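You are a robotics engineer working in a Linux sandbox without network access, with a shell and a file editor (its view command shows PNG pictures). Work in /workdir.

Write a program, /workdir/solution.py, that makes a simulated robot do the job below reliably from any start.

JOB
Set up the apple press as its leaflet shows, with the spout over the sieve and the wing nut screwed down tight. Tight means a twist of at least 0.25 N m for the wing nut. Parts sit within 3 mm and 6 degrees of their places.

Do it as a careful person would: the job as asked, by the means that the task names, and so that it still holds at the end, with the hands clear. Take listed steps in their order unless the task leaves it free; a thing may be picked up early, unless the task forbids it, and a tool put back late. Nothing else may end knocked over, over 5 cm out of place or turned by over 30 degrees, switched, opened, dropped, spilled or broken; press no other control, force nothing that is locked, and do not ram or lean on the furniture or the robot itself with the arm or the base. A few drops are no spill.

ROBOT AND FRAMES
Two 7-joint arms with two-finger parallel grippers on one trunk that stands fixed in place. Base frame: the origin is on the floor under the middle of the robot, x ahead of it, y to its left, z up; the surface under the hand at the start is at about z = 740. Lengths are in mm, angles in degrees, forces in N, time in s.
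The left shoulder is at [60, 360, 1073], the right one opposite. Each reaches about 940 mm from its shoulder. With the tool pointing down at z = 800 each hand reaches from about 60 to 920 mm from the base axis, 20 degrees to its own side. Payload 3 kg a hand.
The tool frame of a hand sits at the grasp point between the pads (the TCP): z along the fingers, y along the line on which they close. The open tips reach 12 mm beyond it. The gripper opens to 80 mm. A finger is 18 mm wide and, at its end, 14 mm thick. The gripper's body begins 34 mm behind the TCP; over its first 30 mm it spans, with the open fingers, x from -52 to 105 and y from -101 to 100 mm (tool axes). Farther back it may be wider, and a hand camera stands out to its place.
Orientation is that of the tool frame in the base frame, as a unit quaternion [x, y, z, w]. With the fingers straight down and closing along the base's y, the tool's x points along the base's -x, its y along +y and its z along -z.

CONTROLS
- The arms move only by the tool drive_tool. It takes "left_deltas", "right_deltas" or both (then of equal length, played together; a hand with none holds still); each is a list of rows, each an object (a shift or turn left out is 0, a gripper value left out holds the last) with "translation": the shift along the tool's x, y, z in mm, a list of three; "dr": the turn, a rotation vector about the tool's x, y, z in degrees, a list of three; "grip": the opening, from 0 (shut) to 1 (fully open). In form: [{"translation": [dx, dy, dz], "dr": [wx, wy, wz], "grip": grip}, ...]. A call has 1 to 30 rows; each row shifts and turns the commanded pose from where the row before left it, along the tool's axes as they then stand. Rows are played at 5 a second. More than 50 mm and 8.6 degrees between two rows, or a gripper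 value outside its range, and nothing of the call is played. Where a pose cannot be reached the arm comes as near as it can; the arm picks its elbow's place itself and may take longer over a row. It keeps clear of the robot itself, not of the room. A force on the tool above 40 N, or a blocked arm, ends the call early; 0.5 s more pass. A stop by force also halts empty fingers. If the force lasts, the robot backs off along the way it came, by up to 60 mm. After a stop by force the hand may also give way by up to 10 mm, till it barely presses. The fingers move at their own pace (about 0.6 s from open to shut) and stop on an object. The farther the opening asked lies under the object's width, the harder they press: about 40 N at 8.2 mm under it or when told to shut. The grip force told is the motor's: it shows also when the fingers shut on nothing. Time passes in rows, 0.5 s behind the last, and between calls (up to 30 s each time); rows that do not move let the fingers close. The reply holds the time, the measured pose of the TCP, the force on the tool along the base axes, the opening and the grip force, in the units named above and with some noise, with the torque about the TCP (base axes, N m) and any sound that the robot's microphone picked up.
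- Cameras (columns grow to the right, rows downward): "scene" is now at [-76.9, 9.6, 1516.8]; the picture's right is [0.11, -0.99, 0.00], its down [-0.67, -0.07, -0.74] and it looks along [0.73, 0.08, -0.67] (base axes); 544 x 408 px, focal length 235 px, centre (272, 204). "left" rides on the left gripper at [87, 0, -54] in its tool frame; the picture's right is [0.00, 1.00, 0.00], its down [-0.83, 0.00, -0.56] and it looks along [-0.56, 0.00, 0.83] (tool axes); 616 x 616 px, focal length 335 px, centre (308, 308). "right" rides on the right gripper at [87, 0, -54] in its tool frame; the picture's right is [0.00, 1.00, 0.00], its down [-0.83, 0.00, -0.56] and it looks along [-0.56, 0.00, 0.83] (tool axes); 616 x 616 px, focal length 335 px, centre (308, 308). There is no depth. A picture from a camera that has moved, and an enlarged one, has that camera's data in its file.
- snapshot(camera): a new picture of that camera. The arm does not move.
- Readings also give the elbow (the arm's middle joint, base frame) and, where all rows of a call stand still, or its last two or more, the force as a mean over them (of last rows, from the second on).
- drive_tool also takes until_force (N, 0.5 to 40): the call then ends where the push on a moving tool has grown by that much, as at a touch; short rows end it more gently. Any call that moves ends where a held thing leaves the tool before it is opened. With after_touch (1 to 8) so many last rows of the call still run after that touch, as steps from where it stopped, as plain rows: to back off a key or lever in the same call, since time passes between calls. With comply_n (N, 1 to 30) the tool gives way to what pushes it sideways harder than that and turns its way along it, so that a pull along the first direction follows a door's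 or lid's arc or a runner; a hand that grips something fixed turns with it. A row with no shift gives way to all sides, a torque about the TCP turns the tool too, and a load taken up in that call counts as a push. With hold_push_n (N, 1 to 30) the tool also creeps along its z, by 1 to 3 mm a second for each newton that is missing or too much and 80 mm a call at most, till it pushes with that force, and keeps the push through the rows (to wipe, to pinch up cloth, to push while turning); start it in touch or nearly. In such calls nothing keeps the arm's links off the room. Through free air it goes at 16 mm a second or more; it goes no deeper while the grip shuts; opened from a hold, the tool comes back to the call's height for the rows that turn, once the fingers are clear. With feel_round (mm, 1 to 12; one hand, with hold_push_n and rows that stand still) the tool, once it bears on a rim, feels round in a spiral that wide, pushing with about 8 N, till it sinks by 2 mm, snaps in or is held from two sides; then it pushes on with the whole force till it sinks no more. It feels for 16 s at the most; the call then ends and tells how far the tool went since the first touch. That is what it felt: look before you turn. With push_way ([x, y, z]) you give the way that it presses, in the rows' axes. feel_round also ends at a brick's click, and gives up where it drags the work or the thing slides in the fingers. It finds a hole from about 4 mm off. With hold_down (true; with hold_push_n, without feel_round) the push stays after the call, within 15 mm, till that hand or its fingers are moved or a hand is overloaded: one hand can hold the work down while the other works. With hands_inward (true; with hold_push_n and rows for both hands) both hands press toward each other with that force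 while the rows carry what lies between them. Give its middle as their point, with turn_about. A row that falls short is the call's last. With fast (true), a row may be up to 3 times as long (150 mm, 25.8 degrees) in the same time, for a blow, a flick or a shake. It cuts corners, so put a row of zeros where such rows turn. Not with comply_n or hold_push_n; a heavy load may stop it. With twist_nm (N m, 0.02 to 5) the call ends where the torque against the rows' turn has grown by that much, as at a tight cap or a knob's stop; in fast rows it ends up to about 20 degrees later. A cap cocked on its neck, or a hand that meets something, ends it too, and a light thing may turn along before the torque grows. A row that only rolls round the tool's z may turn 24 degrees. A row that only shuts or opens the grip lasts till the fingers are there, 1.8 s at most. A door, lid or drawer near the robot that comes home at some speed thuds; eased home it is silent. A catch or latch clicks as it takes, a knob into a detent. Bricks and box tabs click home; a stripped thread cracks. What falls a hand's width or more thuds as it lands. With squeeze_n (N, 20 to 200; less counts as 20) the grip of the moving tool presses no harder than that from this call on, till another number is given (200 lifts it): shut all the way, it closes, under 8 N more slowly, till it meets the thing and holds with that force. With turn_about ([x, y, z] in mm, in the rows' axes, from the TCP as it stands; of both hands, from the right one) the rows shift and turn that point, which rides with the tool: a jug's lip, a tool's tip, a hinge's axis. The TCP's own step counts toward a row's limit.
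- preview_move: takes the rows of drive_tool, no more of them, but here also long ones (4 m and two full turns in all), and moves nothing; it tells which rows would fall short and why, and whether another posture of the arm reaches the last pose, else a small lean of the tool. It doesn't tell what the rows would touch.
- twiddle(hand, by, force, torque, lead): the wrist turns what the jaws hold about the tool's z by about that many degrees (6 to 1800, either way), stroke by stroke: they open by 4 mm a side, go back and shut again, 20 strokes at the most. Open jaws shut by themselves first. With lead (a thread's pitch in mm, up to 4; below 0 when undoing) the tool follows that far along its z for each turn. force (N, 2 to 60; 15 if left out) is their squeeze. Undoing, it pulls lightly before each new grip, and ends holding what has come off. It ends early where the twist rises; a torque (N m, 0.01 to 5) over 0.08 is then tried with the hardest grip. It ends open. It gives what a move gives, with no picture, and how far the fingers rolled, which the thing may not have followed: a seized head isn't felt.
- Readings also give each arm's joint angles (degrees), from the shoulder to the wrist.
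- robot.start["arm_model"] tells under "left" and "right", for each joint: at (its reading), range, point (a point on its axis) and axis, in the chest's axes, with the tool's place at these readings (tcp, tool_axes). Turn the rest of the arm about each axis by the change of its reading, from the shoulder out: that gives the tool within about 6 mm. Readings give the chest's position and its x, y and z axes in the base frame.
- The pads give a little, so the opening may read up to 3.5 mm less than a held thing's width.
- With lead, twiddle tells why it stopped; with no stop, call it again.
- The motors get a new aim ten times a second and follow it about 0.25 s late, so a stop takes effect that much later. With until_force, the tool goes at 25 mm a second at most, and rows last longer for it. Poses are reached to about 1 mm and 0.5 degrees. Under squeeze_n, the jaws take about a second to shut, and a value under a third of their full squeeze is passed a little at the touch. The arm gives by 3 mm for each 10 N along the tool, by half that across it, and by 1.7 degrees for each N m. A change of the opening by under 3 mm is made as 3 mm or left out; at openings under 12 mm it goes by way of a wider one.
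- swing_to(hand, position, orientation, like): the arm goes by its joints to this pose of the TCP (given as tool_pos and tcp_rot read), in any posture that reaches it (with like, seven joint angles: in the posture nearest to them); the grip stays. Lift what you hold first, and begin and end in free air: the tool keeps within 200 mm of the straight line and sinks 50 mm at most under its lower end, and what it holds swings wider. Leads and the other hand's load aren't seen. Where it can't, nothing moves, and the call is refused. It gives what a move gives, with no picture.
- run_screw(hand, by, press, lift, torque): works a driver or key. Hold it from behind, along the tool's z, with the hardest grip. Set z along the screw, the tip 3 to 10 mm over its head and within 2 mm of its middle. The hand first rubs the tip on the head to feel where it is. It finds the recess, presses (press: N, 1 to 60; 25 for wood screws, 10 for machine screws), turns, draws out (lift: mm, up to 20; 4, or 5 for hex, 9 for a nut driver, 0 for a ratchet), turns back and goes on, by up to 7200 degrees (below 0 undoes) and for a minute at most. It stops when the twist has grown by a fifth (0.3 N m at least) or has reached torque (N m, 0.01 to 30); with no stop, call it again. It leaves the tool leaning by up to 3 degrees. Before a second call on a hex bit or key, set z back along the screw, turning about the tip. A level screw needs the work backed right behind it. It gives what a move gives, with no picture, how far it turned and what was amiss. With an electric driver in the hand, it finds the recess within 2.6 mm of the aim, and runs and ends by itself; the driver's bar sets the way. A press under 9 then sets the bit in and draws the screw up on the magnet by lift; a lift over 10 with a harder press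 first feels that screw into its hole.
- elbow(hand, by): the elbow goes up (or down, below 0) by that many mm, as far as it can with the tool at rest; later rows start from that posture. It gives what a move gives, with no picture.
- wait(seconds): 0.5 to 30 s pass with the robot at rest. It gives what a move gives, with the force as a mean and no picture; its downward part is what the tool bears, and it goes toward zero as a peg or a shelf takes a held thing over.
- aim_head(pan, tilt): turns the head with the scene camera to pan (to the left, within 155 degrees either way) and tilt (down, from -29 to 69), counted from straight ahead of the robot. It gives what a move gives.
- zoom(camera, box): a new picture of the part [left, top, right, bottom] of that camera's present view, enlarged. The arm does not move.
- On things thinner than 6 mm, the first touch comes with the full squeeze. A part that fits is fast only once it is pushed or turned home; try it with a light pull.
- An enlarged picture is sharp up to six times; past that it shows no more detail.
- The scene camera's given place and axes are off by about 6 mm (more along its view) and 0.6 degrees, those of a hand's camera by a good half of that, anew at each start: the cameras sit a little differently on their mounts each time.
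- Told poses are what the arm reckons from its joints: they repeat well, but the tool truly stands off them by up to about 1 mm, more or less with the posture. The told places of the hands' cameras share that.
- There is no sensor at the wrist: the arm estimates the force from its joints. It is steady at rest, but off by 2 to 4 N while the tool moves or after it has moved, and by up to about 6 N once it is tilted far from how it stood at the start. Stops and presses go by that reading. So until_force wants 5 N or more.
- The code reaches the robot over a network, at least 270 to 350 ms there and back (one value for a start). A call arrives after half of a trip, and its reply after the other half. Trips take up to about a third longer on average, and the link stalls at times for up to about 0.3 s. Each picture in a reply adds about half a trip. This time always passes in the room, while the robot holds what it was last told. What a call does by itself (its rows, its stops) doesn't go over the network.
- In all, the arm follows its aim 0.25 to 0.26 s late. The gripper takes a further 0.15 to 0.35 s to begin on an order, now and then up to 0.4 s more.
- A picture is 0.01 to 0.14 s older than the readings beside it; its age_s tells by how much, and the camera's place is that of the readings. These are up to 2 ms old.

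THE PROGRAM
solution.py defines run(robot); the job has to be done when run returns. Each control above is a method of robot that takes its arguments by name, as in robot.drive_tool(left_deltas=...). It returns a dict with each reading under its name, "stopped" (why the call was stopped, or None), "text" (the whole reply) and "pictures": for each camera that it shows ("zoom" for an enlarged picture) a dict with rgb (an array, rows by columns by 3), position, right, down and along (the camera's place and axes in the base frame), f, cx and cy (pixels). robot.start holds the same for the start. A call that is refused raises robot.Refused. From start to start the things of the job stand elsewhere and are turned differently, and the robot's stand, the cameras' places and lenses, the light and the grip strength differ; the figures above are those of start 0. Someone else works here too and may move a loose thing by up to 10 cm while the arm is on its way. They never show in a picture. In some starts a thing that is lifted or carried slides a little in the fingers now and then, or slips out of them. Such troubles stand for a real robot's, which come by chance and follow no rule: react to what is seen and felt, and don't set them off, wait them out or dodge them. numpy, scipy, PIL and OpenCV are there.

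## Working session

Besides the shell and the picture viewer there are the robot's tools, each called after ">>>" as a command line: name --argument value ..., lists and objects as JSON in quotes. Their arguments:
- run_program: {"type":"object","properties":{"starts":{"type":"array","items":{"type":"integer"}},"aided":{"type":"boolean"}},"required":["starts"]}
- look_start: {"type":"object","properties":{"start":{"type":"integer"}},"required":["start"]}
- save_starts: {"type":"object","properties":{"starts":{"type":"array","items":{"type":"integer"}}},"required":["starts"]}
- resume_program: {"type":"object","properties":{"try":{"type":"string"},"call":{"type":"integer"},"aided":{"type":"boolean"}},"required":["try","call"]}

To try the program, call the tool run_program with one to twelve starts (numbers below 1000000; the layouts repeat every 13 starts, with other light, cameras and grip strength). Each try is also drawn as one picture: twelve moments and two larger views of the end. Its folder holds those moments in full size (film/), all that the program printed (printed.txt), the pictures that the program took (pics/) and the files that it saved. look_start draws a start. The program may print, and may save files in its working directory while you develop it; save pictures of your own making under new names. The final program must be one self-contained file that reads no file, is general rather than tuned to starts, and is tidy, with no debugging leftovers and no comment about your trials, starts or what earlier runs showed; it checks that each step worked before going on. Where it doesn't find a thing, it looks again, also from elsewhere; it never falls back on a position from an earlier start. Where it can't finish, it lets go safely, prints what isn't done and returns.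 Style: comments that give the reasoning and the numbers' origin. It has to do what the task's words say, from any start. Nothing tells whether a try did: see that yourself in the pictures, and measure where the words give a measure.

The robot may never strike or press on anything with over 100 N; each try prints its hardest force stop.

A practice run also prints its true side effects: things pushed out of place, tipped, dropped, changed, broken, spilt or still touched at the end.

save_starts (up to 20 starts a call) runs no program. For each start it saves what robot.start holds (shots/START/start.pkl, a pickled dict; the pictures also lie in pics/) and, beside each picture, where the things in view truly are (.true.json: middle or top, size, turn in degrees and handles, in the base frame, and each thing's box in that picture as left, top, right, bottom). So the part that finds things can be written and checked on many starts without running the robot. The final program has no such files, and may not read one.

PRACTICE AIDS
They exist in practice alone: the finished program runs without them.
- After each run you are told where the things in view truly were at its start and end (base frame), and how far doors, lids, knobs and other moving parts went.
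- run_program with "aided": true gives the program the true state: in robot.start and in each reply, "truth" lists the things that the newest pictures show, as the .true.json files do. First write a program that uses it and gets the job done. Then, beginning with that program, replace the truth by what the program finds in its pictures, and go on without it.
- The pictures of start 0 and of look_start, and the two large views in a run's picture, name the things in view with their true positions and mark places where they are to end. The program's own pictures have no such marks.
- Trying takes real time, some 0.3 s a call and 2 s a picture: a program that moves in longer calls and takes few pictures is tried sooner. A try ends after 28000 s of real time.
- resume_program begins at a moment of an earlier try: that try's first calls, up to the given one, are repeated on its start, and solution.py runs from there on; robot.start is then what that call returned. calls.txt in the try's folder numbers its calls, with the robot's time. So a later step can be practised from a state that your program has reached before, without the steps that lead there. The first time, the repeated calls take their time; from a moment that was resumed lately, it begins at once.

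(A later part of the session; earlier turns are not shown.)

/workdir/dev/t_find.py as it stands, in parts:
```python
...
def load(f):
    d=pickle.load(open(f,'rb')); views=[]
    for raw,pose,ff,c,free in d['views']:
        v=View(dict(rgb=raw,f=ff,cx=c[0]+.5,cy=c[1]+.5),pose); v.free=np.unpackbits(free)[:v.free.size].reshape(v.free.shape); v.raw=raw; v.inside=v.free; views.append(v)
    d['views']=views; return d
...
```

>>> run_program --starts '[26,27,28,30,32,33,34,35]' --aided true

```text
start 26: the program ran to its end; ended at 1097 s after 443 calls; force stops 0; side effects: none; picture: runs/034_start26/film.png
truly, at the start (base frame, mm): press stand middle [657.0, 26.0, 873.0], turned -89.0 degrees; juice beaker middle [592.0, 168.0, 765.0], turned -175.0 degrees; juice sieve middle [576.0, 280.0, 753.0], turned -87.0 degrees; drip pan middle [747.0, 256.0, 751.0], turned 79.0 degrees; slatted cage middle [761.0, -158.0, 780.0], turned -16.0 degrees; apple pulp bag middle [638.0, 512.0, 776.0], turned -144.0 degrees; half-moon board middle [703.0, -326.0, 756.0], turned -89.0 degrees; apple pulp bag middle [833.0, 456.0, 776.0], turned -78.0 degrees; half-moon board middle [901.0, -286.0, 756.0], turned 115.0 degrees; pressing block middle [506.0, -29.0, 750.0], turned 89.0 degrees; pressing block middle [853.0, -28.0, 750.0], turned -32.0 degrees; pressing block middle [581.0, -236.0, 750.0], turned -11.0 degrees; pressing block middle [921.0, -165.0, 750.0], turned 107.0 degrees; pressure plate middle [615.0, -358.0, 750.0], turned 101.0 degrees; wing nut middle [520.0, 455.0, 755.0], turned 87.0 degrees
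truly, at the end (base frame, mm): press stand middle [657.0, 26.0, 873.0], turned -89.0 degrees; juice beaker middle [584.0, 25.0, 783.0], turned 156.0 degrees; juice sieve middle [585.0, 25.0, 803.0], turned -70.0 degrees; drip pan middle [677.0, 27.0, 831.0], turned -89.0 degrees; slatted cage middle [689.0, 27.0, 863.0], turned -35.0 degrees; apple pulp bag middle [661.0, 28.0, 859.0], turned 89.0 degrees; half-moon board middle [661.0, 26.0, 911.0], turned 92.0 degrees; half-moon board middle [717.0, 27.0, 911.0], turned -89.0 degrees; pressing block middle [690.0, 5.0, 937.0], turned 2.0 degrees; pressing block middle [711.0, 28.0, 957.0], turned 91.0 degrees; pressing block middle [689.0, 49.0, 937.0], turned -179.0 degrees; pressing block middle [665.0, 26.0, 957.0], turned 91.0 degrees; pressure plate middle [688.0, 27.0, 977.0], turned 133.0 degrees; wing nut middle [687.0, 27.0, 1007.0], turned 124.0 degrees
Looking again: a block slipped out of the fingers.
The press is set up and the nut is tight.

start 27: the program ran to its end; ended at 1038 s after 423 calls; force stops 0; side effects: none; picture: runs/034_start27/film.png
truly, at the start (base frame, mm): press stand middle [580.0, 90.0, 873.0], turned -96.0 degrees; juice beaker middle [794.0, 203.0, 765.0], turned -84.0 degrees; juice sieve middle [495.0, 487.0, 753.0], turned 29.0 degrees; drip pan middle [645.0, 325.0, 751.0], turned -91.0 degrees; slatted cage middle [839.0, -210.0, 780.0], turned -39.0 degrees; apple pulp bag middle [623.0, 566.0, 776.0], turned -42.0 degrees; half-moon board middle [593.0, -390.0, 756.0], turned -63.0 degrees; apple pulp bag middle [802.0, 571.0, 776.0], turned -120.0 degrees; half-moon board middle [797.0, 91.0, 756.0], turned -14.0 degrees; pressing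 block middle [495.0, -322.0, 750.0], turned -95.0 degrees; pressing block middle [534.0, -108.0, 750.0], turned -27.0 degrees; pressing block middle [604.0, -188.0, 750.0], turned 92.0 degrees; pressing block middle [689.0, -95.0, 750.0], turned 50.0 degrees; pressure plate middle [485.0, -204.0, 750.0], turned 6.0 degrees; wing nut middle [475.0, 274.0, 755.0], turned -128.0 degrees
truly, at the end (base frame, mm): press stand middle [580.0, 90.0, 873.0], turned -96.0 degrees; juice beaker middle [507.0, 98.0, 783.0], turned -76.0 degrees; juice sieve middle [507.0, 99.0, 803.0], turned 15.0 degrees; drip pan middle [598.0, 88.0, 831.0], turned -96.0 degrees; slatted cage middle [609.0, 88.0, 863.0], turned 120.0 degrees; apple pulp bag middle [583.0, 88.0, 859.0], turned 83.0 degrees; half-moon board middle [582.0, 90.0, 911.0], turned 84.0 degrees; apple pulp bag middle [636.0, 84.0, 859.0], turned -96.0 degrees; half-moon board middle [637.0, 85.0, 911.0], turned -96.0 degrees; pressing block middle [587.0, 90.0, 957.0], turned -97.0 degrees; pressing block middle [613.0, 111.0, 937.0], turned 174.0 degrees; pressing block middle [609.0, 64.0, 937.0], turned 174.0 degrees; pressing block middle [634.0, 84.0, 957.0], turned 83.0 degrees; pressure plate middle [610.0, 88.0, 977.0], turned 38.0 degrees; wing nut middle [610.0, 87.0, 1007.0], turned 171.0 degrees
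Looking again: the fingers did not close on a sieve as they should.
Looking again: the left hand has no free way.
The press is set up and the nut is tight.

start 28: the program ran to its end; ended at 1259 s after 408 calls; force stops 0; side effects: none; picture: runs/034_start28/film.png
truly, at the start (base frame, mm): press stand middle [594.0, 8.0, 873.0], turned -92.0 degrees; juice beaker middle [496.0, 167.0, 765.0], turned -99.0 degrees; juice sieve middle [535.0, 293.0, 753.0], turned -80.0 degrees; drip pan middle [678.0, 230.0, 751.0], turned -91.0 degrees; slatted cage middle [747.0, -192.0, 780.0], turned -64.0 degrees; apple pulp bag middle [674.0, 384.0, 776.0], turned -72.0 degrees; half-moon board middle [747.0, -500.0, 756.0], turned 62.0 degrees; apple pulp bag middle [823.0, 362.0, 776.0], turned -76.0 degrees; half-moon board middle [681.0, -343.0, 756.0], turned -164.0 degrees; pressing block middle [552.0, -148.0, 750.0], turned 180.0 degrees; pressing block middle [510.0, -394.0, 750.0], turned -27.0 degrees; pressing block middle [522.0, -237.0, 750.0], turned 51.0 degrees; pressing block middle [553.0, -316.0, 750.0], turned 6.0 degrees; pressure plate middle [556.0, -522.0, 750.0], turned 84.0 degrees; wing nut middle [513.0, 447.0, 755.0], turned 115.0 degrees
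truly, at the end (base frame, mm): press stand middle [594.0, 8.0, 873.0], turned -92.0 degrees; juice beaker middle [520.0, 10.0, 783.0], turned -131.0 degrees; juice sieve middle [521.0, 10.0, 803.0], turned 174.0 degrees; drip pan middle [612.0, 7.0, 831.0], turned -89.0 degrees; slatted cage middle [622.0, 9.0, 863.0], turned 124.0 degrees; apple pulp bag middle [594.0, 580.0, 765.0], turned -66.0 degrees; half-moon board middle [747.0, -500.0, 756.0], turned 62.0 degrees; apple pulp bag middle [594.0, 12.0, 859.0], turned 86.0 degrees; half-moon board middle [681.0, -343.0, 756.0], turned -164.0 degrees; pressing block middle [552.0, -148.0, 750.0], turned 180.0 degrees; pressing block middle [510.0, -394.0, 750.0], turned -27.0 degrees; pressing block middle [522.0, -237.0, 750.0], turned 51.0 degrees; pressing block middle [553.0, -316.0, 750.0], turned 6.0 degrees; pressure plate middle [556.0, -522.0, 750.0], turned 84.0 degrees; wing nut middle [513.0, 447.0, 755.0], turned 115.0 degrees
Looking again: a pulp bag slipped out of the fingers.
Looking again: the fingers did not close on a pulp bag as they should.
Looking again: the fingers did not close on a pulp bag as they should.
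Looking again: the fingers did not close on a pulp bag as they should.
Looking again: the fingers did not close on a pulp bag as they should.
Looking again: the fingers did not close on a pulp bag as they should.
Giving up: the fingers did not close on a pulp bag as they should. Not done: placing a pulp bag, placing a half-moon board, placing a half-moon board, placing a block, placing a block, placing a block, placing a block, placing a pressure plate, placing a wing nut, tightening the nut.

start 30: the program ran to its end; ended at 894 s after 381 calls; force stops 0; side effects: none; picture: runs/034_start30/film.png
truly, at the start (base frame, mm): press stand middle [655.0, 90.0, 873.0], turned -90.0 degrees; juice beaker middle [564.0, 260.0, 765.0], turned 38.0 degrees; juice sieve middle [564.0, 358.0, 753.0], turned 175.0 degrees; drip pan middle [723.0, 329.0, 751.0], turned -94.0 degrees; slatted cage middle [742.0, -99.0, 780.0], turned -96.0 degrees; apple pulp bag middle [682.0, 553.0, 776.0], turned -127.0 degrees; half-moon board middle [703.0, -240.0, 756.0], turned 134.0 degrees; apple pulp bag middle [896.0, 482.0, 776.0], turned -177.0 degrees; half-moon board middle [828.0, -296.0, 756.0], turned -77.0 degrees; pressing block middle [577.0, -49.0, 750.0], turned -8.0 degrees; pressing block middle [815.0, 38.0, 750.0], turned -83.0 degrees; pressing block middle [565.0, -158.0, 750.0], turned -51.0 degrees; pressing block middle [555.0, -341.0, 750.0], turned 125.0 degrees; pressure plate middle [706.0, -352.0, 750.0], turned -90.0 degrees; wing nut middle [563.0, 514.0, 755.0], turned -130.0 degrees
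truly, at the end (base frame, mm): press stand middle [655.0, 90.0, 873.0], turned -90.0 degrees; juice beaker middle [583.0, 90.0, 783.0], turned 54.0 degrees; juice sieve middle [583.0, 90.0, 803.0], turned 176.0 degrees; drip pan middle [673.0, 88.0, 831.0], turned -83.0 degrees; slatted cage middle [684.0, 89.0, 863.0], turned 145.0 degrees; apple pulp bag middle [655.0, 89.0, 859.0], turned 90.0 degrees; half-moon board middle [657.0, 88.0, 911.0], turned 90.0 degrees; half-moon board middle [712.0, 89.0, 911.0], turned -90.0 degrees; pressing block middle [708.0, 89.0, 957.0], turned 93.0 degrees; pressing block middle [662.0, 89.0, 957.0], turned -91.0 degrees; pressing block middle [685.0, 66.0, 937.0], turned 180.0 degrees; pressing block middle [686.0, 112.0, 937.0], turned -1.0 degrees; pressure plate middle [685.0, 89.0, 977.0], turned -46.0 degrees; wing nut middle [685.0, 90.0, 1007.0], turned -108.0 degrees
The press is set up and the nut is tight.

start 32: the program ran to its end; ended at 1175 s after 403 calls; force stops 1, the hardest at 40 N; side effects: none; picture: runs/034_start32/film.png
truly, at the start (base frame, mm): press stand middle [595.0, 104.0, 873.0], turned -88.0 degrees; juice beaker middle [516.0, 264.0, 765.0], turned -101.0 degrees; juice sieve middle [827.0, 326.0, 753.0], turned 124.0 degrees; drip pan middle [666.0, 341.0, 751.0], turned -99.0 degrees; slatted cage middle [740.0, -86.0, 780.0], turned -166.0 degrees; apple pulp bag middle [717.0, 511.0, 776.0], turned 134.0 degrees; half-moon board middle [637.0, -245.0, 756.0], turned -95.0 degrees; apple pulp bag middle [958.0, 343.0, 776.0], turned 2.0 degrees; half-moon board middle [696.0, -429.0, 756.0], turned -147.0 degrees; pressing block middle [790.0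, 81.0, 750.0], turned -24.0 degrees; pressing block middle [533.0, -253.0, 750.0], turned -166.0 degrees; pressing block middle [620.0, -111.0, 750.0], turned -69.0 degrees; pressing block middle [759.0, -255.0, 750.0], turned 169.0 degrees; pressure plate middle [513.0, -346.0, 750.0], turned 137.0 degrees; wing nut middle [526.0, 383.0, 755.0], turned -83.0 degrees
truly, at the end (base frame, mm): press stand middle [595.0, 104.0, 873.0], turned -88.0 degrees; juice beaker middle [522.0, 103.0, 783.0], turned -137.0 degrees; juice sieve middle [522.0, 103.0, 803.0], turned 125.0 degrees; drip pan middle [614.0, 104.0, 831.0], turned -88.0 degrees; slatted cage middle [626.0, 105.0, 863.0], turned -107.0 degrees; apple pulp bag middle [600.0, 104.0, 859.0], turned 91.0 degrees; half-moon board middle [637.0, -245.0, 756.0], turned -95.0 degrees; apple pulp bag middle [589.0, 562.0, 765.0], turned 84.0 degrees; half-moon board middle [696.0, -429.0, 756.0], turned -147.0 degrees; pressing block middle [793.0, 238.0, 750.0], turned -38.0 degrees; pressing block middle [533.0, -253.0, 750.0], turned -166.0 degrees; pressing block middle [620.0, -111.0, 750.0], turned -69.0 degrees; pressing block middle [759.0, -255.0, 750.0], turned 169.0 degrees; pressure plate middle [513.0, -346.0, 750.0], turned 137.0 degrees; wing nut middle [526.0, 383.0, 755.0], turned -83.0 degrees
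Looking again: a beaker slipped out of the fingers.
Looking again: a pulp bag slipped out of the fingers.
Looking again: a pulp bag slipped out of the fingers.
Looking again: the fingers did not close on a pulp bag as they should.
Looking again: the fingers did not close on a pulp bag as they should.
Looking again: a pulp bag slipped out of the fingers.
Looking again: the fingers did not close on a pulp bag as they should.
Looking again: a pulp bag slipped out of the fingers.
Giving up: a pulp bag slipped out of the fingers. Not done: placing a pulp bag, placing a half-moon board, placing a half-moon board, placing a block, placing a block, placing a block, placing a block, placing a pressure plate, placing a wing nut, tightening the nut.

start 33: the program ran to its end; ended at 980 s after 395 calls; force stops 0; side effects: none; picture: runs/034_start33/film.png
truly, at the start (base frame, mm): press stand middle [606.0, 54.0, 873.0], turned -91.0 degrees; juice beaker middle [515.0, 220.0, 765.0], turned -60.0 degrees; juice sieve middle [542.0, 338.0, 753.0], turned 28.0 degrees; drip pan middle [696.0, 268.0, 751.0], turned 164.0 degrees; slatted cage middle [757.0, -142.0, 780.0], turned -26.0 degrees; apple pulp bag middle [600.0, 532.0, 776.0], turned 110.0 degrees; half-moon board middle [596.0, -216.0, 756.0], turned 82.0 degrees; apple pulp bag middle [805.0, 498.0, 776.0], turned 78.0 degrees; half-moon board middle [735.0, -295.0, 756.0], turned -1.0 degrees; pressing block middle [823.0, 34.0, 750.0], turned 6.0 degrees; pressing block middle [507.0, -129.0, 750.0], turned 1.0 degrees; pressing block middle [510.0, -231.0, 750.0], turned 69.0 degrees; pressing block middle [612.0, -451.0, 750.0], turned 123.0 degrees; pressure plate middle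 [488.0, -348.0, 750.0], turned 0.0 degrees; wing nut middle [460.0, 396.0, 755.0], turned 96.0 degrees
truly, at the end (base frame, mm): press stand middle [606.0, 54.0, 873.0], turned -91.0 degrees; juice beaker middle [534.0, 55.0, 783.0], turned -91.0 degrees; juice sieve middle [534.0, 56.0, 803.0], turned -93.0 degrees; drip pan middle [625.0, 54.0, 831.0], turned -92.0 degrees; slatted cage middle [636.0, 53.0, 863.0], turned -1.0 degrees; half-moon board middle [609.0, 54.0, 911.0], turned 89.0 degrees; apple pulp bag middle [607.0, 55.0, 859.0], turned 89.0 degrees; half-moon board middle [663.0, 52.0, 911.0], turned -91.0 degrees; pressing block middle [614.0, 55.0, 957.0], turned 89.0 degrees; pressing block middle [658.0, 53.0, 957.0], turned 88.0 degrees; pressing block middle [636.0, 77.0, 937.0], turned 179.0 degrees; pressing block middle [636.0, 30.0, 937.0], turned -1.0 degrees; pressure plate middle [636.0, 53.0, 977.0], turned 104.0 degrees; wing nut middle [636.0, 53.0, 1007.0], turned 92.0 degrees
The press is set up and the nut is tight.

start 34: the program ran to its end; ended at 970 s after 419 calls; force stops 0; side effects: none; picture: runs/034_start34/film.png
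truly, at the start (base frame, mm): press stand middle [619.0, 42.0, 873.0], turned -91.0 degrees; juice beaker middle [621.0, 210.0, 765.0], turned -100.0 degrees; juice sieve middle [530.0, 240.0, 753.0], turned 0.0 degrees; drip pan middle [837.0, 258.0, 751.0], turned 78.0 degrees; slatted cage middle [850.0, -63.0, 780.0], turned -73.0 degrees; apple pulp bag middle [674.0, 330.0, 776.0], turned -108.0 degrees; half-moon board middle [687.0, -252.0, 756.0], turned -94.0 degrees; apple pulp bag middle [871.0, 443.0, 776.0], turned 109.0 degrees; half-moon board middle [877.0, -290.0, 756.0], turned 126.0 degrees; pressing block middle [571.0, -106.0, 750.0], turned -90.0 degrees; pressing block middle [593.0, -480.0, 750.0], turned 63.0 degrees; pressing block middle [590.0, -366.0, 750.0], turned 81.0 degrees; pressing block middle [547.0, -223.0, 750.0], turned 78.0 degrees; pressure plate middle [733.0, -458.0, 750.0], turned -62.0 degrees; wing nut middle [581.0, 504.0, 755.0], turned -2.0 degrees
truly, at the end (base frame, mm): press stand middle [619.0, 42.0, 873.0], turned -91.0 degrees; juice beaker middle [546.0, 43.0, 783.0], turned -86.0 degrees; juice sieve middle [547.0, 43.0, 803.0], turned -31.0 degrees; drip pan middle [637.0, 41.0, 831.0], turned -91.0 degrees; slatted cage middle [649.0, 41.0, 863.0], turned -145.0 degrees; apple pulp bag middle [619.0, 42.0, 859.0], turned 89.0 degrees; half-moon board middle [621.0, 41.0, 911.0], turned 89.0 degrees; half-moon board middle [677.0, 40.0, 911.0], turned -92.0 degrees; pressing block middle [673.0, 40.0, 957.0], turned -91.0 degrees; pressing block middle [650.0, 16.0, 937.0], turned 177.0 degrees; pressing block middle [626.0, 41.0, 957.0], turned 88.0 degrees; pressing block middle [651.0, 61.0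, 937.0], turned 178.0 degrees; pressure plate middle [649.0, 40.0, 977.0], turned -34.0 degrees; wing nut middle [649.0, 41.0, 1007.0], turned -80.0 degrees
Looking again: the fingers did not close on a block as they should.
The press is set up and the nut is tight.

start 35: the program ran to its end; ended at 945 s after 394 calls; force stops 0; side effects: none; picture: runs/034_start35/film.png
truly, at the start (base frame, mm): press stand middle [594.0, 63.0, 873.0], turned -96.0 degrees; juice beaker middle [555.0, 370.0, 765.0], turned -180.0 degrees; juice sieve middle [481.0, 217.0, 753.0], turned 142.0 degrees; drip pan middle [694.0, 269.0, 751.0], turned -91.0 degrees; slatted cage middle [755.0, -123.0, 780.0], turned 84.0 degrees; apple pulp bag middle [638.0, 501.0, 776.0], turned 148.0 degrees; half-moon board middle [639.0, -340.0, 756.0], turned -87.0 degrees; apple pulp bag middle [769.0, 431.0, 776.0], turned 112.0 degrees; half-moon board middle [842.0, -261.0, 756.0], turned 34.0 degrees; pressing block middle [613.0, -239.0, 750.0], turned 153.0 degrees; pressing block middle [720.0, -459.0, 750.0], turned -155.0 degrees; pressing block middle [635.0, -110.0, 750.0], turned -84.0 degrees; pressing block middle [527.0, -148.0, 750.0], turned 156.0 degrees; pressure plate middle [553.0, -343.0, 750.0], turned -93.0 degrees; wing nut middle [530.0, 495.0, 755.0], turned -84.0 degrees
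truly, at the end (base frame, mm): press stand middle [594.0, 63.0, 873.0], turned -96.0 degrees; juice beaker middle [522.0, 72.0, 783.0], turned 174.0 degrees; juice sieve middle [523.0, 71.0, 803.0], turned 91.0 degrees; drip pan middle [613.0, 61.0, 831.0], turned -97.0 degrees; slatted cage middle [622.0, 59.0, 863.0], turned 102.0 degrees; apple pulp bag middle [592.0, 63.0, 859.0], turned 84.0 degrees; half-moon board middle [651.0, 56.0, 911.0], turned -96.0 degrees; half-moon board middle [598.0, 62.0, 911.0], turned 84.0 degrees; pressing block middle [628.0, 82.0, 937.0], turned -6.0 degrees; pressing block middle [647.0, 57.0, 957.0], turned -96.0 degrees; pressing block middle [602.0, 61.0, 957.0], turned -96.0 degrees; pressing block middle [622.0, 35.0, 937.0], turned -6.0 degrees; pressure plate middle [625.0, 59.0, 977.0], turned -53.0 degrees; wing nut middle [624.0, 60.0, 1007.0], turned -92.0 degrees
The press is set up and the nut is tight.
```

```bash
cd /workdir; ls runs/034_start30 | grep -v -E "^(state|find)_"; cat runs/034_start30/printed.txt; ls runs/034_start30/film | head -30; python3 dev/lg.py 034_start30 | cut -c1-170
```

```text
calls.txt
film
film.png
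fits
log.txt
pics
printed.txt
solution.py
The press is set up and the nut is tight.
00_0s.png
01_30s.png
02_77s.png
03_112s.png
04_146s.png
05_191s.png
06_269s.png
07_357s.png
08_448s.png
09_564s.png
10_783s.png
11_894s.png
# 034_start30
calib [-1.56 0.25 1.48 0.07 0.1 -0.03] [684.85 89.42 740.08] -0.07378089349129993 0.8599404220822401
calib [ 4.85 2.66 -2.47 -0.2 0.04 -0.14] [685.13 89.27 740.09] 0.09688949179280562 0.8649215755425621
 44 fit pan share=0.09 d=[ 0.59 0.41 -0. -0. 0. 0.82] at=[516.73 541.06 740. ] yaw=128.0 tilt=0.0
 44 fit pan share=0.09 d=[-0.63 0.35 -0. 0. -0. -0.71] at=[518.21 545. 740. ] yaw=128.3 tilt=0.0
 44 fit beaker share=0.07 d=[ 0.47 -2.12 -0. 0. 0. 0. ] at=[466.97 665.78 740. ] yaw=0.0 tilt=0.0
44 == take beaker left g3 cost=0.1 from [564.16 259.17 739.96] yaw 120 to [582.33 89.1 758.09] yaw 135 cpu=11
51 == put [582.33 89.1 758.09] 135.1
 verdict beaker True [ 0.2 -0.3 -0. ] 0.3 0.2
60 == take sieve left g2 cost=0.1 from [564.4 357.31 740.01] yaw 135 to [582.33 89.1 789.79] yaw 135 cpu=12
67 == put [582.33 89.1 789.79] 135.1
 verdict sieve True [0.9 0.3 0.2] -0.0 0.1
76 == take drip pan left g70 cost=3.6 from [734.46 326.86 740. ] yaw 176 to [685.13 89.27 820.09] yaw -180 cpu=24
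83 == put [685.13 89.27 820.09] -179.9
 verdict drip pan True [0.6 0.5 0.3] 0.1 0.5
100 == take cage right g2 cost=1.6 from [742.34 -99.16 740.01] yaw -132 to [684.85 89.42 823.38] yaw 108 cpu=28
108 == put [684.85 89.42 823.38] 107.9
 verdict cage True [0. 0.5 1.3] 0.1 0.2
118 == take pulp bag left g20 cost=0.8 from [660.5 567.76 740. ] yaw -128 to [685.13 89.27 848.39] yaw 90 cpu=31
126 == put [685.13 89.27 823.39] 90.1
 verdict pulp bag True [-0.5 2.5 -0. ] -0.1 0.6
136 == take pulp bag left g56 cost=1.7 from [893.92 507.85 740. ] yaw -177 to [685.13 89.27 848.39] yaw -90 cpu=32
143 == put [685.13 89.27 823.39] -89.9
 verdict pulp bag True [-0.4 -0.5 0.7] 0.1 0.6
153 == take half-moon board right g8 cost=1.4 from [ 723.32 -221.29 740.04] yaw 134 to [684.85 89.42 895.28] yaw 90 cpu=34
161 == put [684.85 89.42 895.28] 89.9
 verdict half-moon board True [-0.6 -0.1 -0. ] 0.0 0.3
170 == take half-moon board right g29 cost=2.5 from [ 800.92 -302.54 740.01] yaw -77 to [684.85 89.42 895.28] yaw -90 cpu=36
177 == put [684.85 89.42 895.28] -90.1
 verdict half-moon board True [ 0.2 -0.9 -0.1] 0.3 0.1
187 == take block right g11 cost=0.6 from [ 555.48 -340.62 740.02] yaw 125 to [684.88 112.42 927.28] yaw -0 cpu=40
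194 == put [684.88 112.42 927.28] -0.1
 verdict block True [0. 0. 0.8] -0.5 0.7
204 == take block right g11 cost=0.9 from [ 565.37 -158.35 740.02] yaw 129 to [684.82 66.42 927.28] yaw -0 cpu=44
212 == put [684.82 66.42 927.28] -0.1
 verdict block True [-0.4 -0. 1. ] 0.1 0.4
222 == take block left g3 cost=0.8 from [577.22 -49.46 740.04] yaw -8 to [708.13 89.31 947.29] yaw 90 cpu=48
230 == put [708.13 89.31 947.29] 90.1
 verdict block True [-0.4 0.6 0.5] 3.1 0.7
239 == drag block right g744 cost=2.2 from [815.19 37.69 739.99] yaw -83 to [793.99 -60.04 739.99] yaw -83 cpu=53
247 == take block right g28 cost=0.9 from [793.45 -60.06 740. ] yaw -84 to [661.85 89.45 947.28] yaw -90 cpu=54
254 == put [661.85 89.45 947.28] -90.1
 verdict block True [-0.8 0.1 0.8] -0.1 0.2
263 == take pressure plate right g1 cost=0.1 from [ 706.96 -351.72 740.01] yaw -165 to [684.85 89.42 967.28] yaw -120 cpu=56
270 == put [684.85 89.42 967.28] -120.1
 verdict pressure plate True [-0.1 0.2 -0.7] 0.0 0.1
280 == take wing nut left g1 cost=0.4 from [578.49 500.15 754.99] yaw 50 to [685.13 89.27 997.09] yaw 135 cpu=59
288 == put [685.13 89.27 997.09] 135.1
 verdict wing nut True [0.2 0.5 0.2] 135.1 0.5
298 == screw
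381 == end cpu 62
```

```bash
cd /workdir && cat > dev/trace.py <<'E'
# trace.py RUN name: changes of a thing's true pose
import sys,glob,pickle
for d in sorted(glob.glob(f'/workdir/runs/{sys.argv[1]}*')):
    last=None; a,b=([int(x) for x in sys.argv[3:]]+[0,9999][len(sys.argv)-3:])
    for f in sorted(glob.glob(d+'/fits/*_truth.pkl')):
        n=int(f[-14:-10])
        now=[(tuple(int(v) for v in t['centre']),int(t['yaw']),t.get('tilt')) for t in pickle.load(open(f,'rb')) if sys.argv[2] in t['name']]
        if now and not set(now)<=set(last or []) and a<=n<=b: print(n,*now)
        last=(last or [])[-6:]+now if now else last
E
python3 dev/trace.py 034_start30 "drip pan" | tail -20; python3 dev/trace.py 034_start35 "bag" 100| tail; python3 dev/lg.py 034_start35 100 160 | cut -c1-170
```

```text
4 ((723, 329, 751), -94, 0)
82 ((724, 330, 751), -94, 0)
85 ((674, 88, 1044), -85, 2)
87 ((675, 88, 1020), -84, 3)
91 ((675, 88, 1020), -84, 2)
95 ((677, 88, 1018), -83, 3)
100 ((673, 88, 831), -83, 0)
153 ((594, 64, 1069), 84, 0) ((769, 431, 776), 112, 0)
155 ((596, 64, 945), 84, 0) ((769, 431, 776), 112, 0)
160 ((592, 63, 859), 84, 0) ((769, 431, 776), 112, 0)
166 ((592, 63, 859), 84, 0) ((770, 431, 776), 112, 0)
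170 ((592, 63, 859), 84, 0) ((659, 58, 1074), -96, 1)
172 ((592, 63, 859), 84, 0) ((652, 58, 946), -96, 0)
177 ((592, 63, 859), 84, 0) ((651, 56, 859), -96, 0)
# 034_start35
 verdict drip pan True [ 0.3 0.2 -0.5] -0.4 0.7
125 == take cage right g2 cost=1.6 from [ 754.67 -123.62 739.97] yaw -150 to [624.51 59.23 823.34] yaw -132 cpu=34
133 == put [624.51 59.23 823.34] -132.2
 verdict cage True [-0.5 -0.1 0.3] 0.1 0.1
142 == take pulp bag left g20 cost=0.8 from [651.9 523.64 740. ] yaw 148 to [624.36 60.13 848.54] yaw 84 cpu=36
150 == put [624.36 60.13 823.54] 83.9
 160 fit bag share=0.31 d=[-0.78 -1.33 0.02 0.41 -0.2 0.49] at=[623.58 58.8 823.56] yaw=84.4 tilt=0.5
 verdict pulp bag True [-1.2 5.5 0.4] -0.4 0.2
160 == take pulp bag left g42 cost=0.9 from [794.1 441.88 740. ] yaw 113 to [624.36 60.13 848.54] yaw -96 cpu=39
```

```bash
cd /workdir && python3 dev/lg.py 034_start35 150 160 3 | cut -c1-200; grep -H "verdict pulp bag" runs/034*/log.txt | cut -c10-
```

```text
# 034_start35
 150 t=379 l n=1 {'until_force': 14.0} p=[659.2,487.8,843.0] F=[-1.0,1.0,-3.8] M=[-0.19,-0.18,-0.08] o=48.7 g=27.8 q7=-32.7 q=[-4.1,38.8,-4.3]
 err [-0.3 -0.6 0.3 -0. -0.1 0.1]
150 == put [624.36 60.13 823.54] 83.9
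 151 t=386 l n=30 p=[594.5,52.8,1106.7] F=[-0.9,0.6,-3.1] M=[-0.07,-0.09,0.03] o=48.7 g=28.3 q7=-51.2 q=[23.1,20.6,16.6]
 152 t=388 l n=3 p=[592.6,38.3,1106.2] F=[-1.6,2.0,-4.0] M=[-0.14,-0.25,0.05] o=48.7 g=28.0 q7=-52.1 q=[24.0,21.5,17.2]
 err [ 1.4 -0.1 -2. 0. 0. 0.1]
 153 fit bag share=0.97 d=[ 0.14 0. -0.02 -0. 0.06 0.02] at=[ 620.65 60.77 1033.43] yaw=83.9 tilt=0.1
 154 t=394 l n=5 u p=[594.7,38.1,982.0] F=[-0.4,2.0,-5.2] M=[-0.17,-0.04,0.06] o=48.7 g=27.6 q7=-46.4 q=[23.5,26.8,16.2]
 err [-0.5 0.1 -0.1 0.1 0. 0.1]
 155 fit bag share=0.97 d=[ 0.11 0.01 -0.02 -0.01 0.05 0.02] at=[623.3 60.96 909.68] yaw=83.9 tilt=0.2
 156 t=396 l n=2 p=[595.5,37.8,981.5] F=[0.3,0.9,-4.3] M=[-0.11,-0.09,0.04] o=48.7 g=28.1 q7=-46.4 q=[23.5,27.0,16.2]
 err [ 0.3 -0.1 -0.6 0.1 0. 0.1]
 157 t=400 l n=2 u p=[597.4,37.7,921.8] F=[-1.0,1.0,-4.7] M=[-0.02,-0.03,0.17] o=48.4 g=27.9 q7=-43.7 q=[23.8,31.3,15.3]
 err [ 0. -0. 0.7 0. -0.3 -0.4]
 158 t=401 l n=2 p=[597.6,37.6,922.0] F=[-1.3,0.6,-1.8] M=[0.02,-0.14,0.08] o=58.6 g=0.1 q7=-43.7 q=[23.7,31.4,15.3]
 159 t=410 l n=5 u p=[597.4,38.2,1108.4] F=[-1.2,1.5,-2.3] M=[0.01,-0.24,-0.23] o=58.6 g=0.0 q7=-52.7 q=[24.0,22.0,16.9]
 err [-0.2 0.6 -0.6 0. 0. -0.1]
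 160 fit bag share=0.75 d=[-0.58 0.05 0. -0. 0. -0.44] at=[618.83 59.42 823.54] yaw=83.4 tilt=0.0
 160 fit bag share=0.31 d=[-0.78 -1.33 0.02 0.41 -0.2 0.49] at=[623.58 58.8 823.56] yaw=84.4 tilt=0.5
 160 fit bag share=0.75 d=[-0.08 -0.15 0.37 -0.14 0.07 -0.01] at=[618.74 59.28 823.91] yaw=83.4 tilt=0.2
 verdict pulp bag True [-1.2 5.5 0.4] -0.4 0.2
160 == take pulp bag left g42 cost=0.9 from [794.1 441.88 740. ] yaw 113 to [624.36 60.13 848.54] yaw -96 cpu=39
start26/log.txt:   verdict pulp bag True [ 1.6 -0.2  0.1] -2.7 0.1
start26/log.txt:   verdict pulp bag True [-0.2 -0.   0.1] -0.4 0.5
start27/log.txt:   verdict pulp bag True [-1.4  0.2  0.8] -0.0 0.4
start27/log.txt:   verdict pulp bag True [ 0.5 -0.8  0.6] -0.1 0.7
start27/log.txt:   verdict pulp bag True [ 0.3 -0.8 -0.2] 0.1 0.6
start28/log.txt:!! verdict pulp bag False [229.1 -17.3 -82.5] -55.5 179.0
start28/log.txt:   verdict pulp bag True [1.2 1.9 0.2] 0.7 0.7
start28/log.txt:!! verdict pulp bag False [-398.9   96.1  -91.6] -36.4 84.9
start28/log.txt:   verdict pulp bag True [ 0.9  1.2 -0.2] 0.6 1.3
start28/log.txt:!! verdict pulp bag False [-544.6  -66.2  -86.9] -2.1 95.4
start28/log.txt:!! verdict pulp bag False [ -4.5 -57.1  13. ] 172.2 30.7
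start28/log.txt:   verdict pulp bag True [2.5 2.9 0.1] 0.2 0.5
start28/log.txt:   verdict pulp bag True [5.1 2.7 0.3] -2.7 0.6
start28/log.txt:!! verdict pulp bag False [-568.   -72.9  -84.9] 16.9 93.2
start28/log.txt:   verdict pulp bag True [3.8 2.8 0.5] -2.3 0.5
start28/log.txt:!! verdict pulp bag False [-571.2  -73.6  -89. ] 24.7 92.0
start28/log.txt:   verdict pulp bag True [3.8 2.6 0.2] -2.5 0.8
start30/log.txt:   verdict pulp bag True [-0.5  2.5 -0. ] -0.1 0.6
start30/log.txt:   verdict pulp bag True [-0.4 -0.5  0.7] 0.1 0.6
start32/log.txt:   verdict pulp bag True [-0.2 -1.   0.6] -0.3 0.5
start32/log.txt:!! verdict pulp bag False [-214.5  236.4  -92.3] 41.2 93.9
start32/log.txt:   verdict pulp bag True [-0.8 -1.7  0.3] -0.2 0.7
start32/log.txt:!! verdict pulp bag False [-209.3  220.1  -79.6] 52.8 97.6
start32/log.txt:   verdict pulp bag True [-0.6 -1.8  0.2] -0.3 0.6
start32/log.txt:!! verdict pulp bag False [-187.5  199.4  -92.2] 47.0 92.3
start32/log.txt:   verdict pulp bag True [-0.7 -2.   0. ] -0.3 0.9
start32/log.txt:!! verdict pulp bag False [-476.4  -47.1  -89.4] -9.5 99.8
start32/log.txt:   verdict pulp bag True [-0.7 -1.6  0.5] -0.3 0.8
start32/log.txt:!! verdict pulp bag False [-471.7  -48.5  -89.1] -9.0 98.5
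start32/log.txt:   verdict pulp bag True [-0.7 -2.   0.1] -0.2 1.1
start32/log.txt:!! verdict pulp bag False [-468.4  -48.9  -88.4] -7.1 99.8
start32/log.txt:   verdict pulp bag True [-0.5 -1.8 -0.2] -0.4 1.0
start32/log.txt:!! verdict pulp bag False [-466.5  -50.1  -88.2] -6.5 98.2
start32/log.txt:   verdict pulp bag True [-0.6 -1.8  0.2] -0.3 0.8
start33/log.txt:   verdict pulp bag True [0.5 1.6 0.2] -0.1 0.4
start33/log.txt:   verdict pulp bag True [-0.8 -0.5  0.7] 0.6 0.6
start34/log.txt:   verdict pulp bag True [0.  2.9 0.4] -0.1 0.6
start34/log.txt:   verdict pulp bag True [ 0.1 -0.4  0.8] -0.2 0.5
start35/log.txt:   verdict pulp bag True [-1.2  5.5  0.4] -0.4 0.2
start35/log.txt:   verdict pulp bag True [ 1.3 -0.7  0.2] 0.4 0.1
```

```bash
cd /workdir && python3 dev/lg.py 034_start30 76 100 3 | cut -c1-200; ls runs/034_start30/fits | grep pan
```

```text
# 034_start30
 76 fit sieve share=0.89 d=[ 0.35 0.25 0.01 -0. -0. -0. ] at=[583.29 89.35 789.8 ] yaw=135.1 tilt=0.0
 76 fit sieve share=0.87 d=[ 0.84 0.32 0.24 -0.11 0.03 -0. ] at=[583.18 89.42 790.03] yaw=135.1 tilt=0.1
 76 fit sieve share=0.88 d=[-0.1 0.07 0.22 -0.09 0.02 -0. ] at=[583.18 89.42 790.03] yaw=135.1 tilt=0.1
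 verdict sieve True [0.9 0.3 0.2] -0.0 0.1
76 == take drip pan left g70 cost=3.6 from [734.46 326.86 740. ] yaw 176 to [685.13 89.27 820.09] yaw -180 cpu=24
 77 t=172 l n=21 p=[711.0,399.0,850.5] F=[-0.6,-1.4,-0.4] M=[0.07,0.26,0.35] o=14.9 g=0.0 q7=-62.6 q=[-17.0,33.4,8.8]
 err [-1. 0.2 -0.3 -0.2 -0.3 0.2]
 78 fit pan share=0.77 d=[-0.2 -0.23 -0.05 0. -0. 1. ] at=[734.25 328.13 739.94] yaw=170.9 tilt=0.0
 79 t=176 l n=3 u p=[718.3,401.5,765.1] F=[-0.1,-2.0,-1.0] M=[0.16,0.33,0.39] o=14.9 g=0.0 q7=-54.4 q=[-22.5,46.9,15.3]
 err [ 0.2 -0.2 0.3 0.1 0.2 -0.1]
 80 t=177 l n=1 u p=[718.3,401.5,760.1] F=[0.8,0.4,0.1] M=[0.04,0.25,0.35] o=14.9 g=0.0 q7=-54.0 q=[-22.7,47.6,15.6]
 err [ 0.2 -0.2 -0.7 0.2 0.2 0. ]
 81 t=179 l n=1 p=[718.1,401.7,760.2] F=[0.2,-0.6,0.1] M=[0.11,0.22,0.35] o=3.1 g=32.8 q7=-54.1 q=[-22.6,47.6,15.5]
 82 fit pan share=0.76 d=[ 0.35 -1.36 0.32 0.26 -0.11 -0.28] at=[734.25 329.58 740.27] yaw=171.2 tilt=0.2
 82 fit pan share=0.75 d=[ 0.65 -0.56 -0.93 -0.01 0.36 -0.02] at=[735.53 329.03 737.01] yaw=170.8 tilt=0.4
 83 t=181 l n=1 {'until_force': 14.0} p=[718.0,401.5,790.5] F=[-0.5,-1.3,-3.4] M=[0.4,0.27,0.09] o=3.4 g=33.6 q7=-55.9 q=[-21.7,43.3,14.0]
 err [-0.1 -0.2 0.3 -0.2 -0.3 0. ]
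83 == put [685.13 89.27 820.09] -179.9
 84 t=187 l n=23 p=[657.4,158.6,1055.6] F=[-0.5,-0.6,-2.1] M=[0.2,0.4,0.29] o=3.4 g=32.5 q7=-96.0 q=[0.2,6.0,21.3]
 err [-0.5 0.6 0.3 -0.3 0. -0.2]
 85 fit pan share=0.60 d=[-0.27 0.03 -0.14 -0.03 -0.29 0.08] at=[ 684.35 89.72 1035.94] yaw=179.8 tilt=0.5
 85 fit pan share=0.70 d=[0.15 0.01 0.21 0.14 0.69 0.13] at=[ 685.4 90.1 1030.55] yaw=179.9 tilt=0.6
 86 t=190 l n=3 u p=[658.2,158.1,1032.6] F=[-0.7,-2.2,-2.6] M=[0.34,0.19,0.46] o=3.4 g=32.7 q7=-91.1 q=[0.9,8.5,20.7]
 err [ 0.3 -0. 0.2 0.3 -0. 0.2]
 87 fit pan share=0.66 d=[-0.16 -0.03 -0.02 0.02 -0.2 0.05] at=[ 685.39 89.57 1012.15] yaw=-179.8 tilt=0.3
 87 fit pan share=0.73 d=[-0.23 0.1 0.11 0.1 0.23 0.12] at=[ 686.19 89.76 1008.75] yaw=-179.8 tilt=0.4
 88 t=191 l n=2 p=[658.1,158.1,1032.6] F=[-0.7,-2.3,-2.7] M=[0.34,0.18,0.47] o=3.4 g=33.3 q7=-91.1 q=[0.9,8.5,20.7]
 err [ 0.1 -0. 0.2 0.2 0.2 0.2]
 89 t=196 l n=5 u p=[657.1,158.6,953.3] F=[0.5,-1.5,-3.0] M=[0.25,0.49,0.18] o=3.1 g=33.1 q7=-76.9 q=[3.1,16.6,17.5] STOP3 the force on the tool 
 90 t=198 l n=9 p=[657.6,157.6,1031.8] F=[0.4,-1.7,-3.5] M=[0.27,0.37,0.29] o=3.1 g=33.3 q7=-90.8 q=[1.3,8.3,20.1]
 err [ 0.5 -1. -0.3 0.1 -0. 0.2]
 91 fit pan share=0.67 d=[ 0.37 -0.01 0.19 0.06 0.21 -0.13] at=[ 685.14 88.83 1012.02] yaw=-179.8 tilt=0.4
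 91 fit pan share=0.71 d=[ 0.17 -0.01 0.1 0.15 1.95 0.21] at=[ 686.6 89.36 1007.55] yaw=180.0 tilt=1.8
 92 t=200 l n=2 p=[659.1,157.9,1032.3] F=[-0.2,-1.7,-3.0] M=[0.48,0.34,0.22] o=3.1 g=33.2 q7=-91.0 q=[1.3,8.5,20.1]
 err [ 0.3 -0.1 -0. -0.1 -0.1 0.1]
 93 t=202 l n=5 u p=[658.7,158.1,1022.7] F=[-0.9,-0.7,-0.9] M=[0.12,0.05,0.16] o=2.9 g=32.9 q7=-88.6 q=[1.4,9.3,19.6] STOP1 the force on the tool 
 94 t=203 l n=2 p=[658.7,158.3,1030.0] F=[-1.0,-3.2,-2.2] M=[0.33,0.32,0.31] o=2.9 g=33.0 q7=-90.4 q=[1.5,8.7,19.9]
 err [ 0. 0.2 -1.3 0.8 0.1 0.1]
 95 fit pan share=0.58 d=[ 0.7 0.07 0.22 0.04 0.61 -0.22] at=[ 686.91 89.84 1009.93] yaw=-179.7 tilt=0.9
 95 fit pan share=0.81 d=[ 0.12 0.19 -0.46 0.15 0.15 0.17] at=[ 688.75 90.39 1005.84] yaw=-179.9 tilt=3.4
 96 t=205 l n=2 p=[656.9,158.5,1036.0] F=[0.9,-1.6,-3.4] M=[0.14,0.37,0.28] o=2.9 g=33.4 q7=-97.3 q=[0.5,8.0,20.9]
 err [ 0.4 -0.3 -0.1 0. -0.1 0. ]
 97 t=213 l n=5 u p=[655.5,158.4,842.4] F=[-2.1,-1.3,-2.3] M=[0.35,0.12,0.31] o=2.9 g=32.3 q7=-63.8 q=[7.2,30.1,12.1]
 err [-1. -0.4 0.8 -0.2 0. -0.1]
 98 t=215 l n=2 p=[655.5,158.4,842.5] F=[-0.1,-1.9,0.6] M=[0.23,0.19,0.41] o=14.9 g=0.1 q7=-63.8 q=[7.2,30.1,12.1]
 99 t=224 l n=5 u p=[655.8,158.6,1056.9] F=[0.1,-2.0,-0.5] M=[0.07,0.21,0.19] o=14.9 g=0.2 q7=-101.0 q=[1.1,5.8,20.4]
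 err [ 0.3 0.2 -0.6 0.1 0.1 0.1]
 100 fit pan share=0.60 d=[-0.62 1.62 -0. 0. -0. 0.36] at=[684.52 88.8 820.09] yaw=-174.1 tilt=0.0
 100 fit pan share=0.60 d=[-0.59 -0.38 0.32 0.47 -0.25 0.11] at=[684.54 88.89 820.41] yaw=-179.8 tilt=0.5
 100 fit pan share=0.60 d=[ 0.02 0.02 0.12 0.19 -0.14 0.12] at=[684.53 88.82 820.21] yaw=-174.0 tilt=0.2
 verdict drip pan True [0.6 0.5 0.3] 0.1 0.5
100 == take cage right g2 cost=1.6 from [742.34 -99.16 740.01] yaw -132 to [684.85 89.42 823.38] yaw 108 cpu=28
0044_pan.jpg
0044_pan.pkl
0044_panb.jpg
0044_panb.pkl
0078_pan.jpg
0078_pan.pkl
0082_pan.jpg
0082_pan.pkl
0082_panb.jpg
0082_panb.pkl
0085_pan.jpg
0085_pan.pkl
0085_panb.jpg
0085_panb.pkl
0087_pan.jpg
0087_pan.pkl
0087_panb.jpg
0087_panb.pkl
0091_pan.jpg
0091_pan.pkl
0091_panb.jpg
0091_panb.pkl
0095_pan.jpg
0095_pan.pkl
0095_panb.jpg
0095_panb.pkl
0100_pan.jpg
0100_pan.pkl
0100_panb.jpg
0100_panb.pkl
```

```bash
cd /workdir && cat dev/mont.py; python3 dev/mont.py 3 500 0 runs/034_start30/fits/{0044_pan,0078_pan,0082_pan,0085_pan,0100_pan,0100_panb}.jpg
```

```text
import sys
from PIL import Image, ImageDraw
def mont(files,out,cols=3,size=None,rot=0):
    ims=[Image.open(f).convert('RGB').rotate(rot) for f in files]
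    if size: ims=[i.resize((size,int(size*i.height/i.width)),Image.LANCZOS) for i in ims]
    w=max(i.width for i in ims);h=max(i.height for i in ims)
    W=Image.new('RGB',(w*min(cols,len(ims)),h*((len(ims)+cols-1)//cols)))
    for k,i in enumerate(ims):
        ImageDraw.Draw(i).text((3,3),files[k].split('/')[-1],fill=(255,255,0))
        W.paste(i,(w*(k%cols),h*(k//cols)))
    W.save(out)
if __name__=='__main__':
    cols,size,rot=map(int,sys.argv[1:4])
    mont(sys.argv[4:],'/tmp/m.png',cols,size or None,rot)
```

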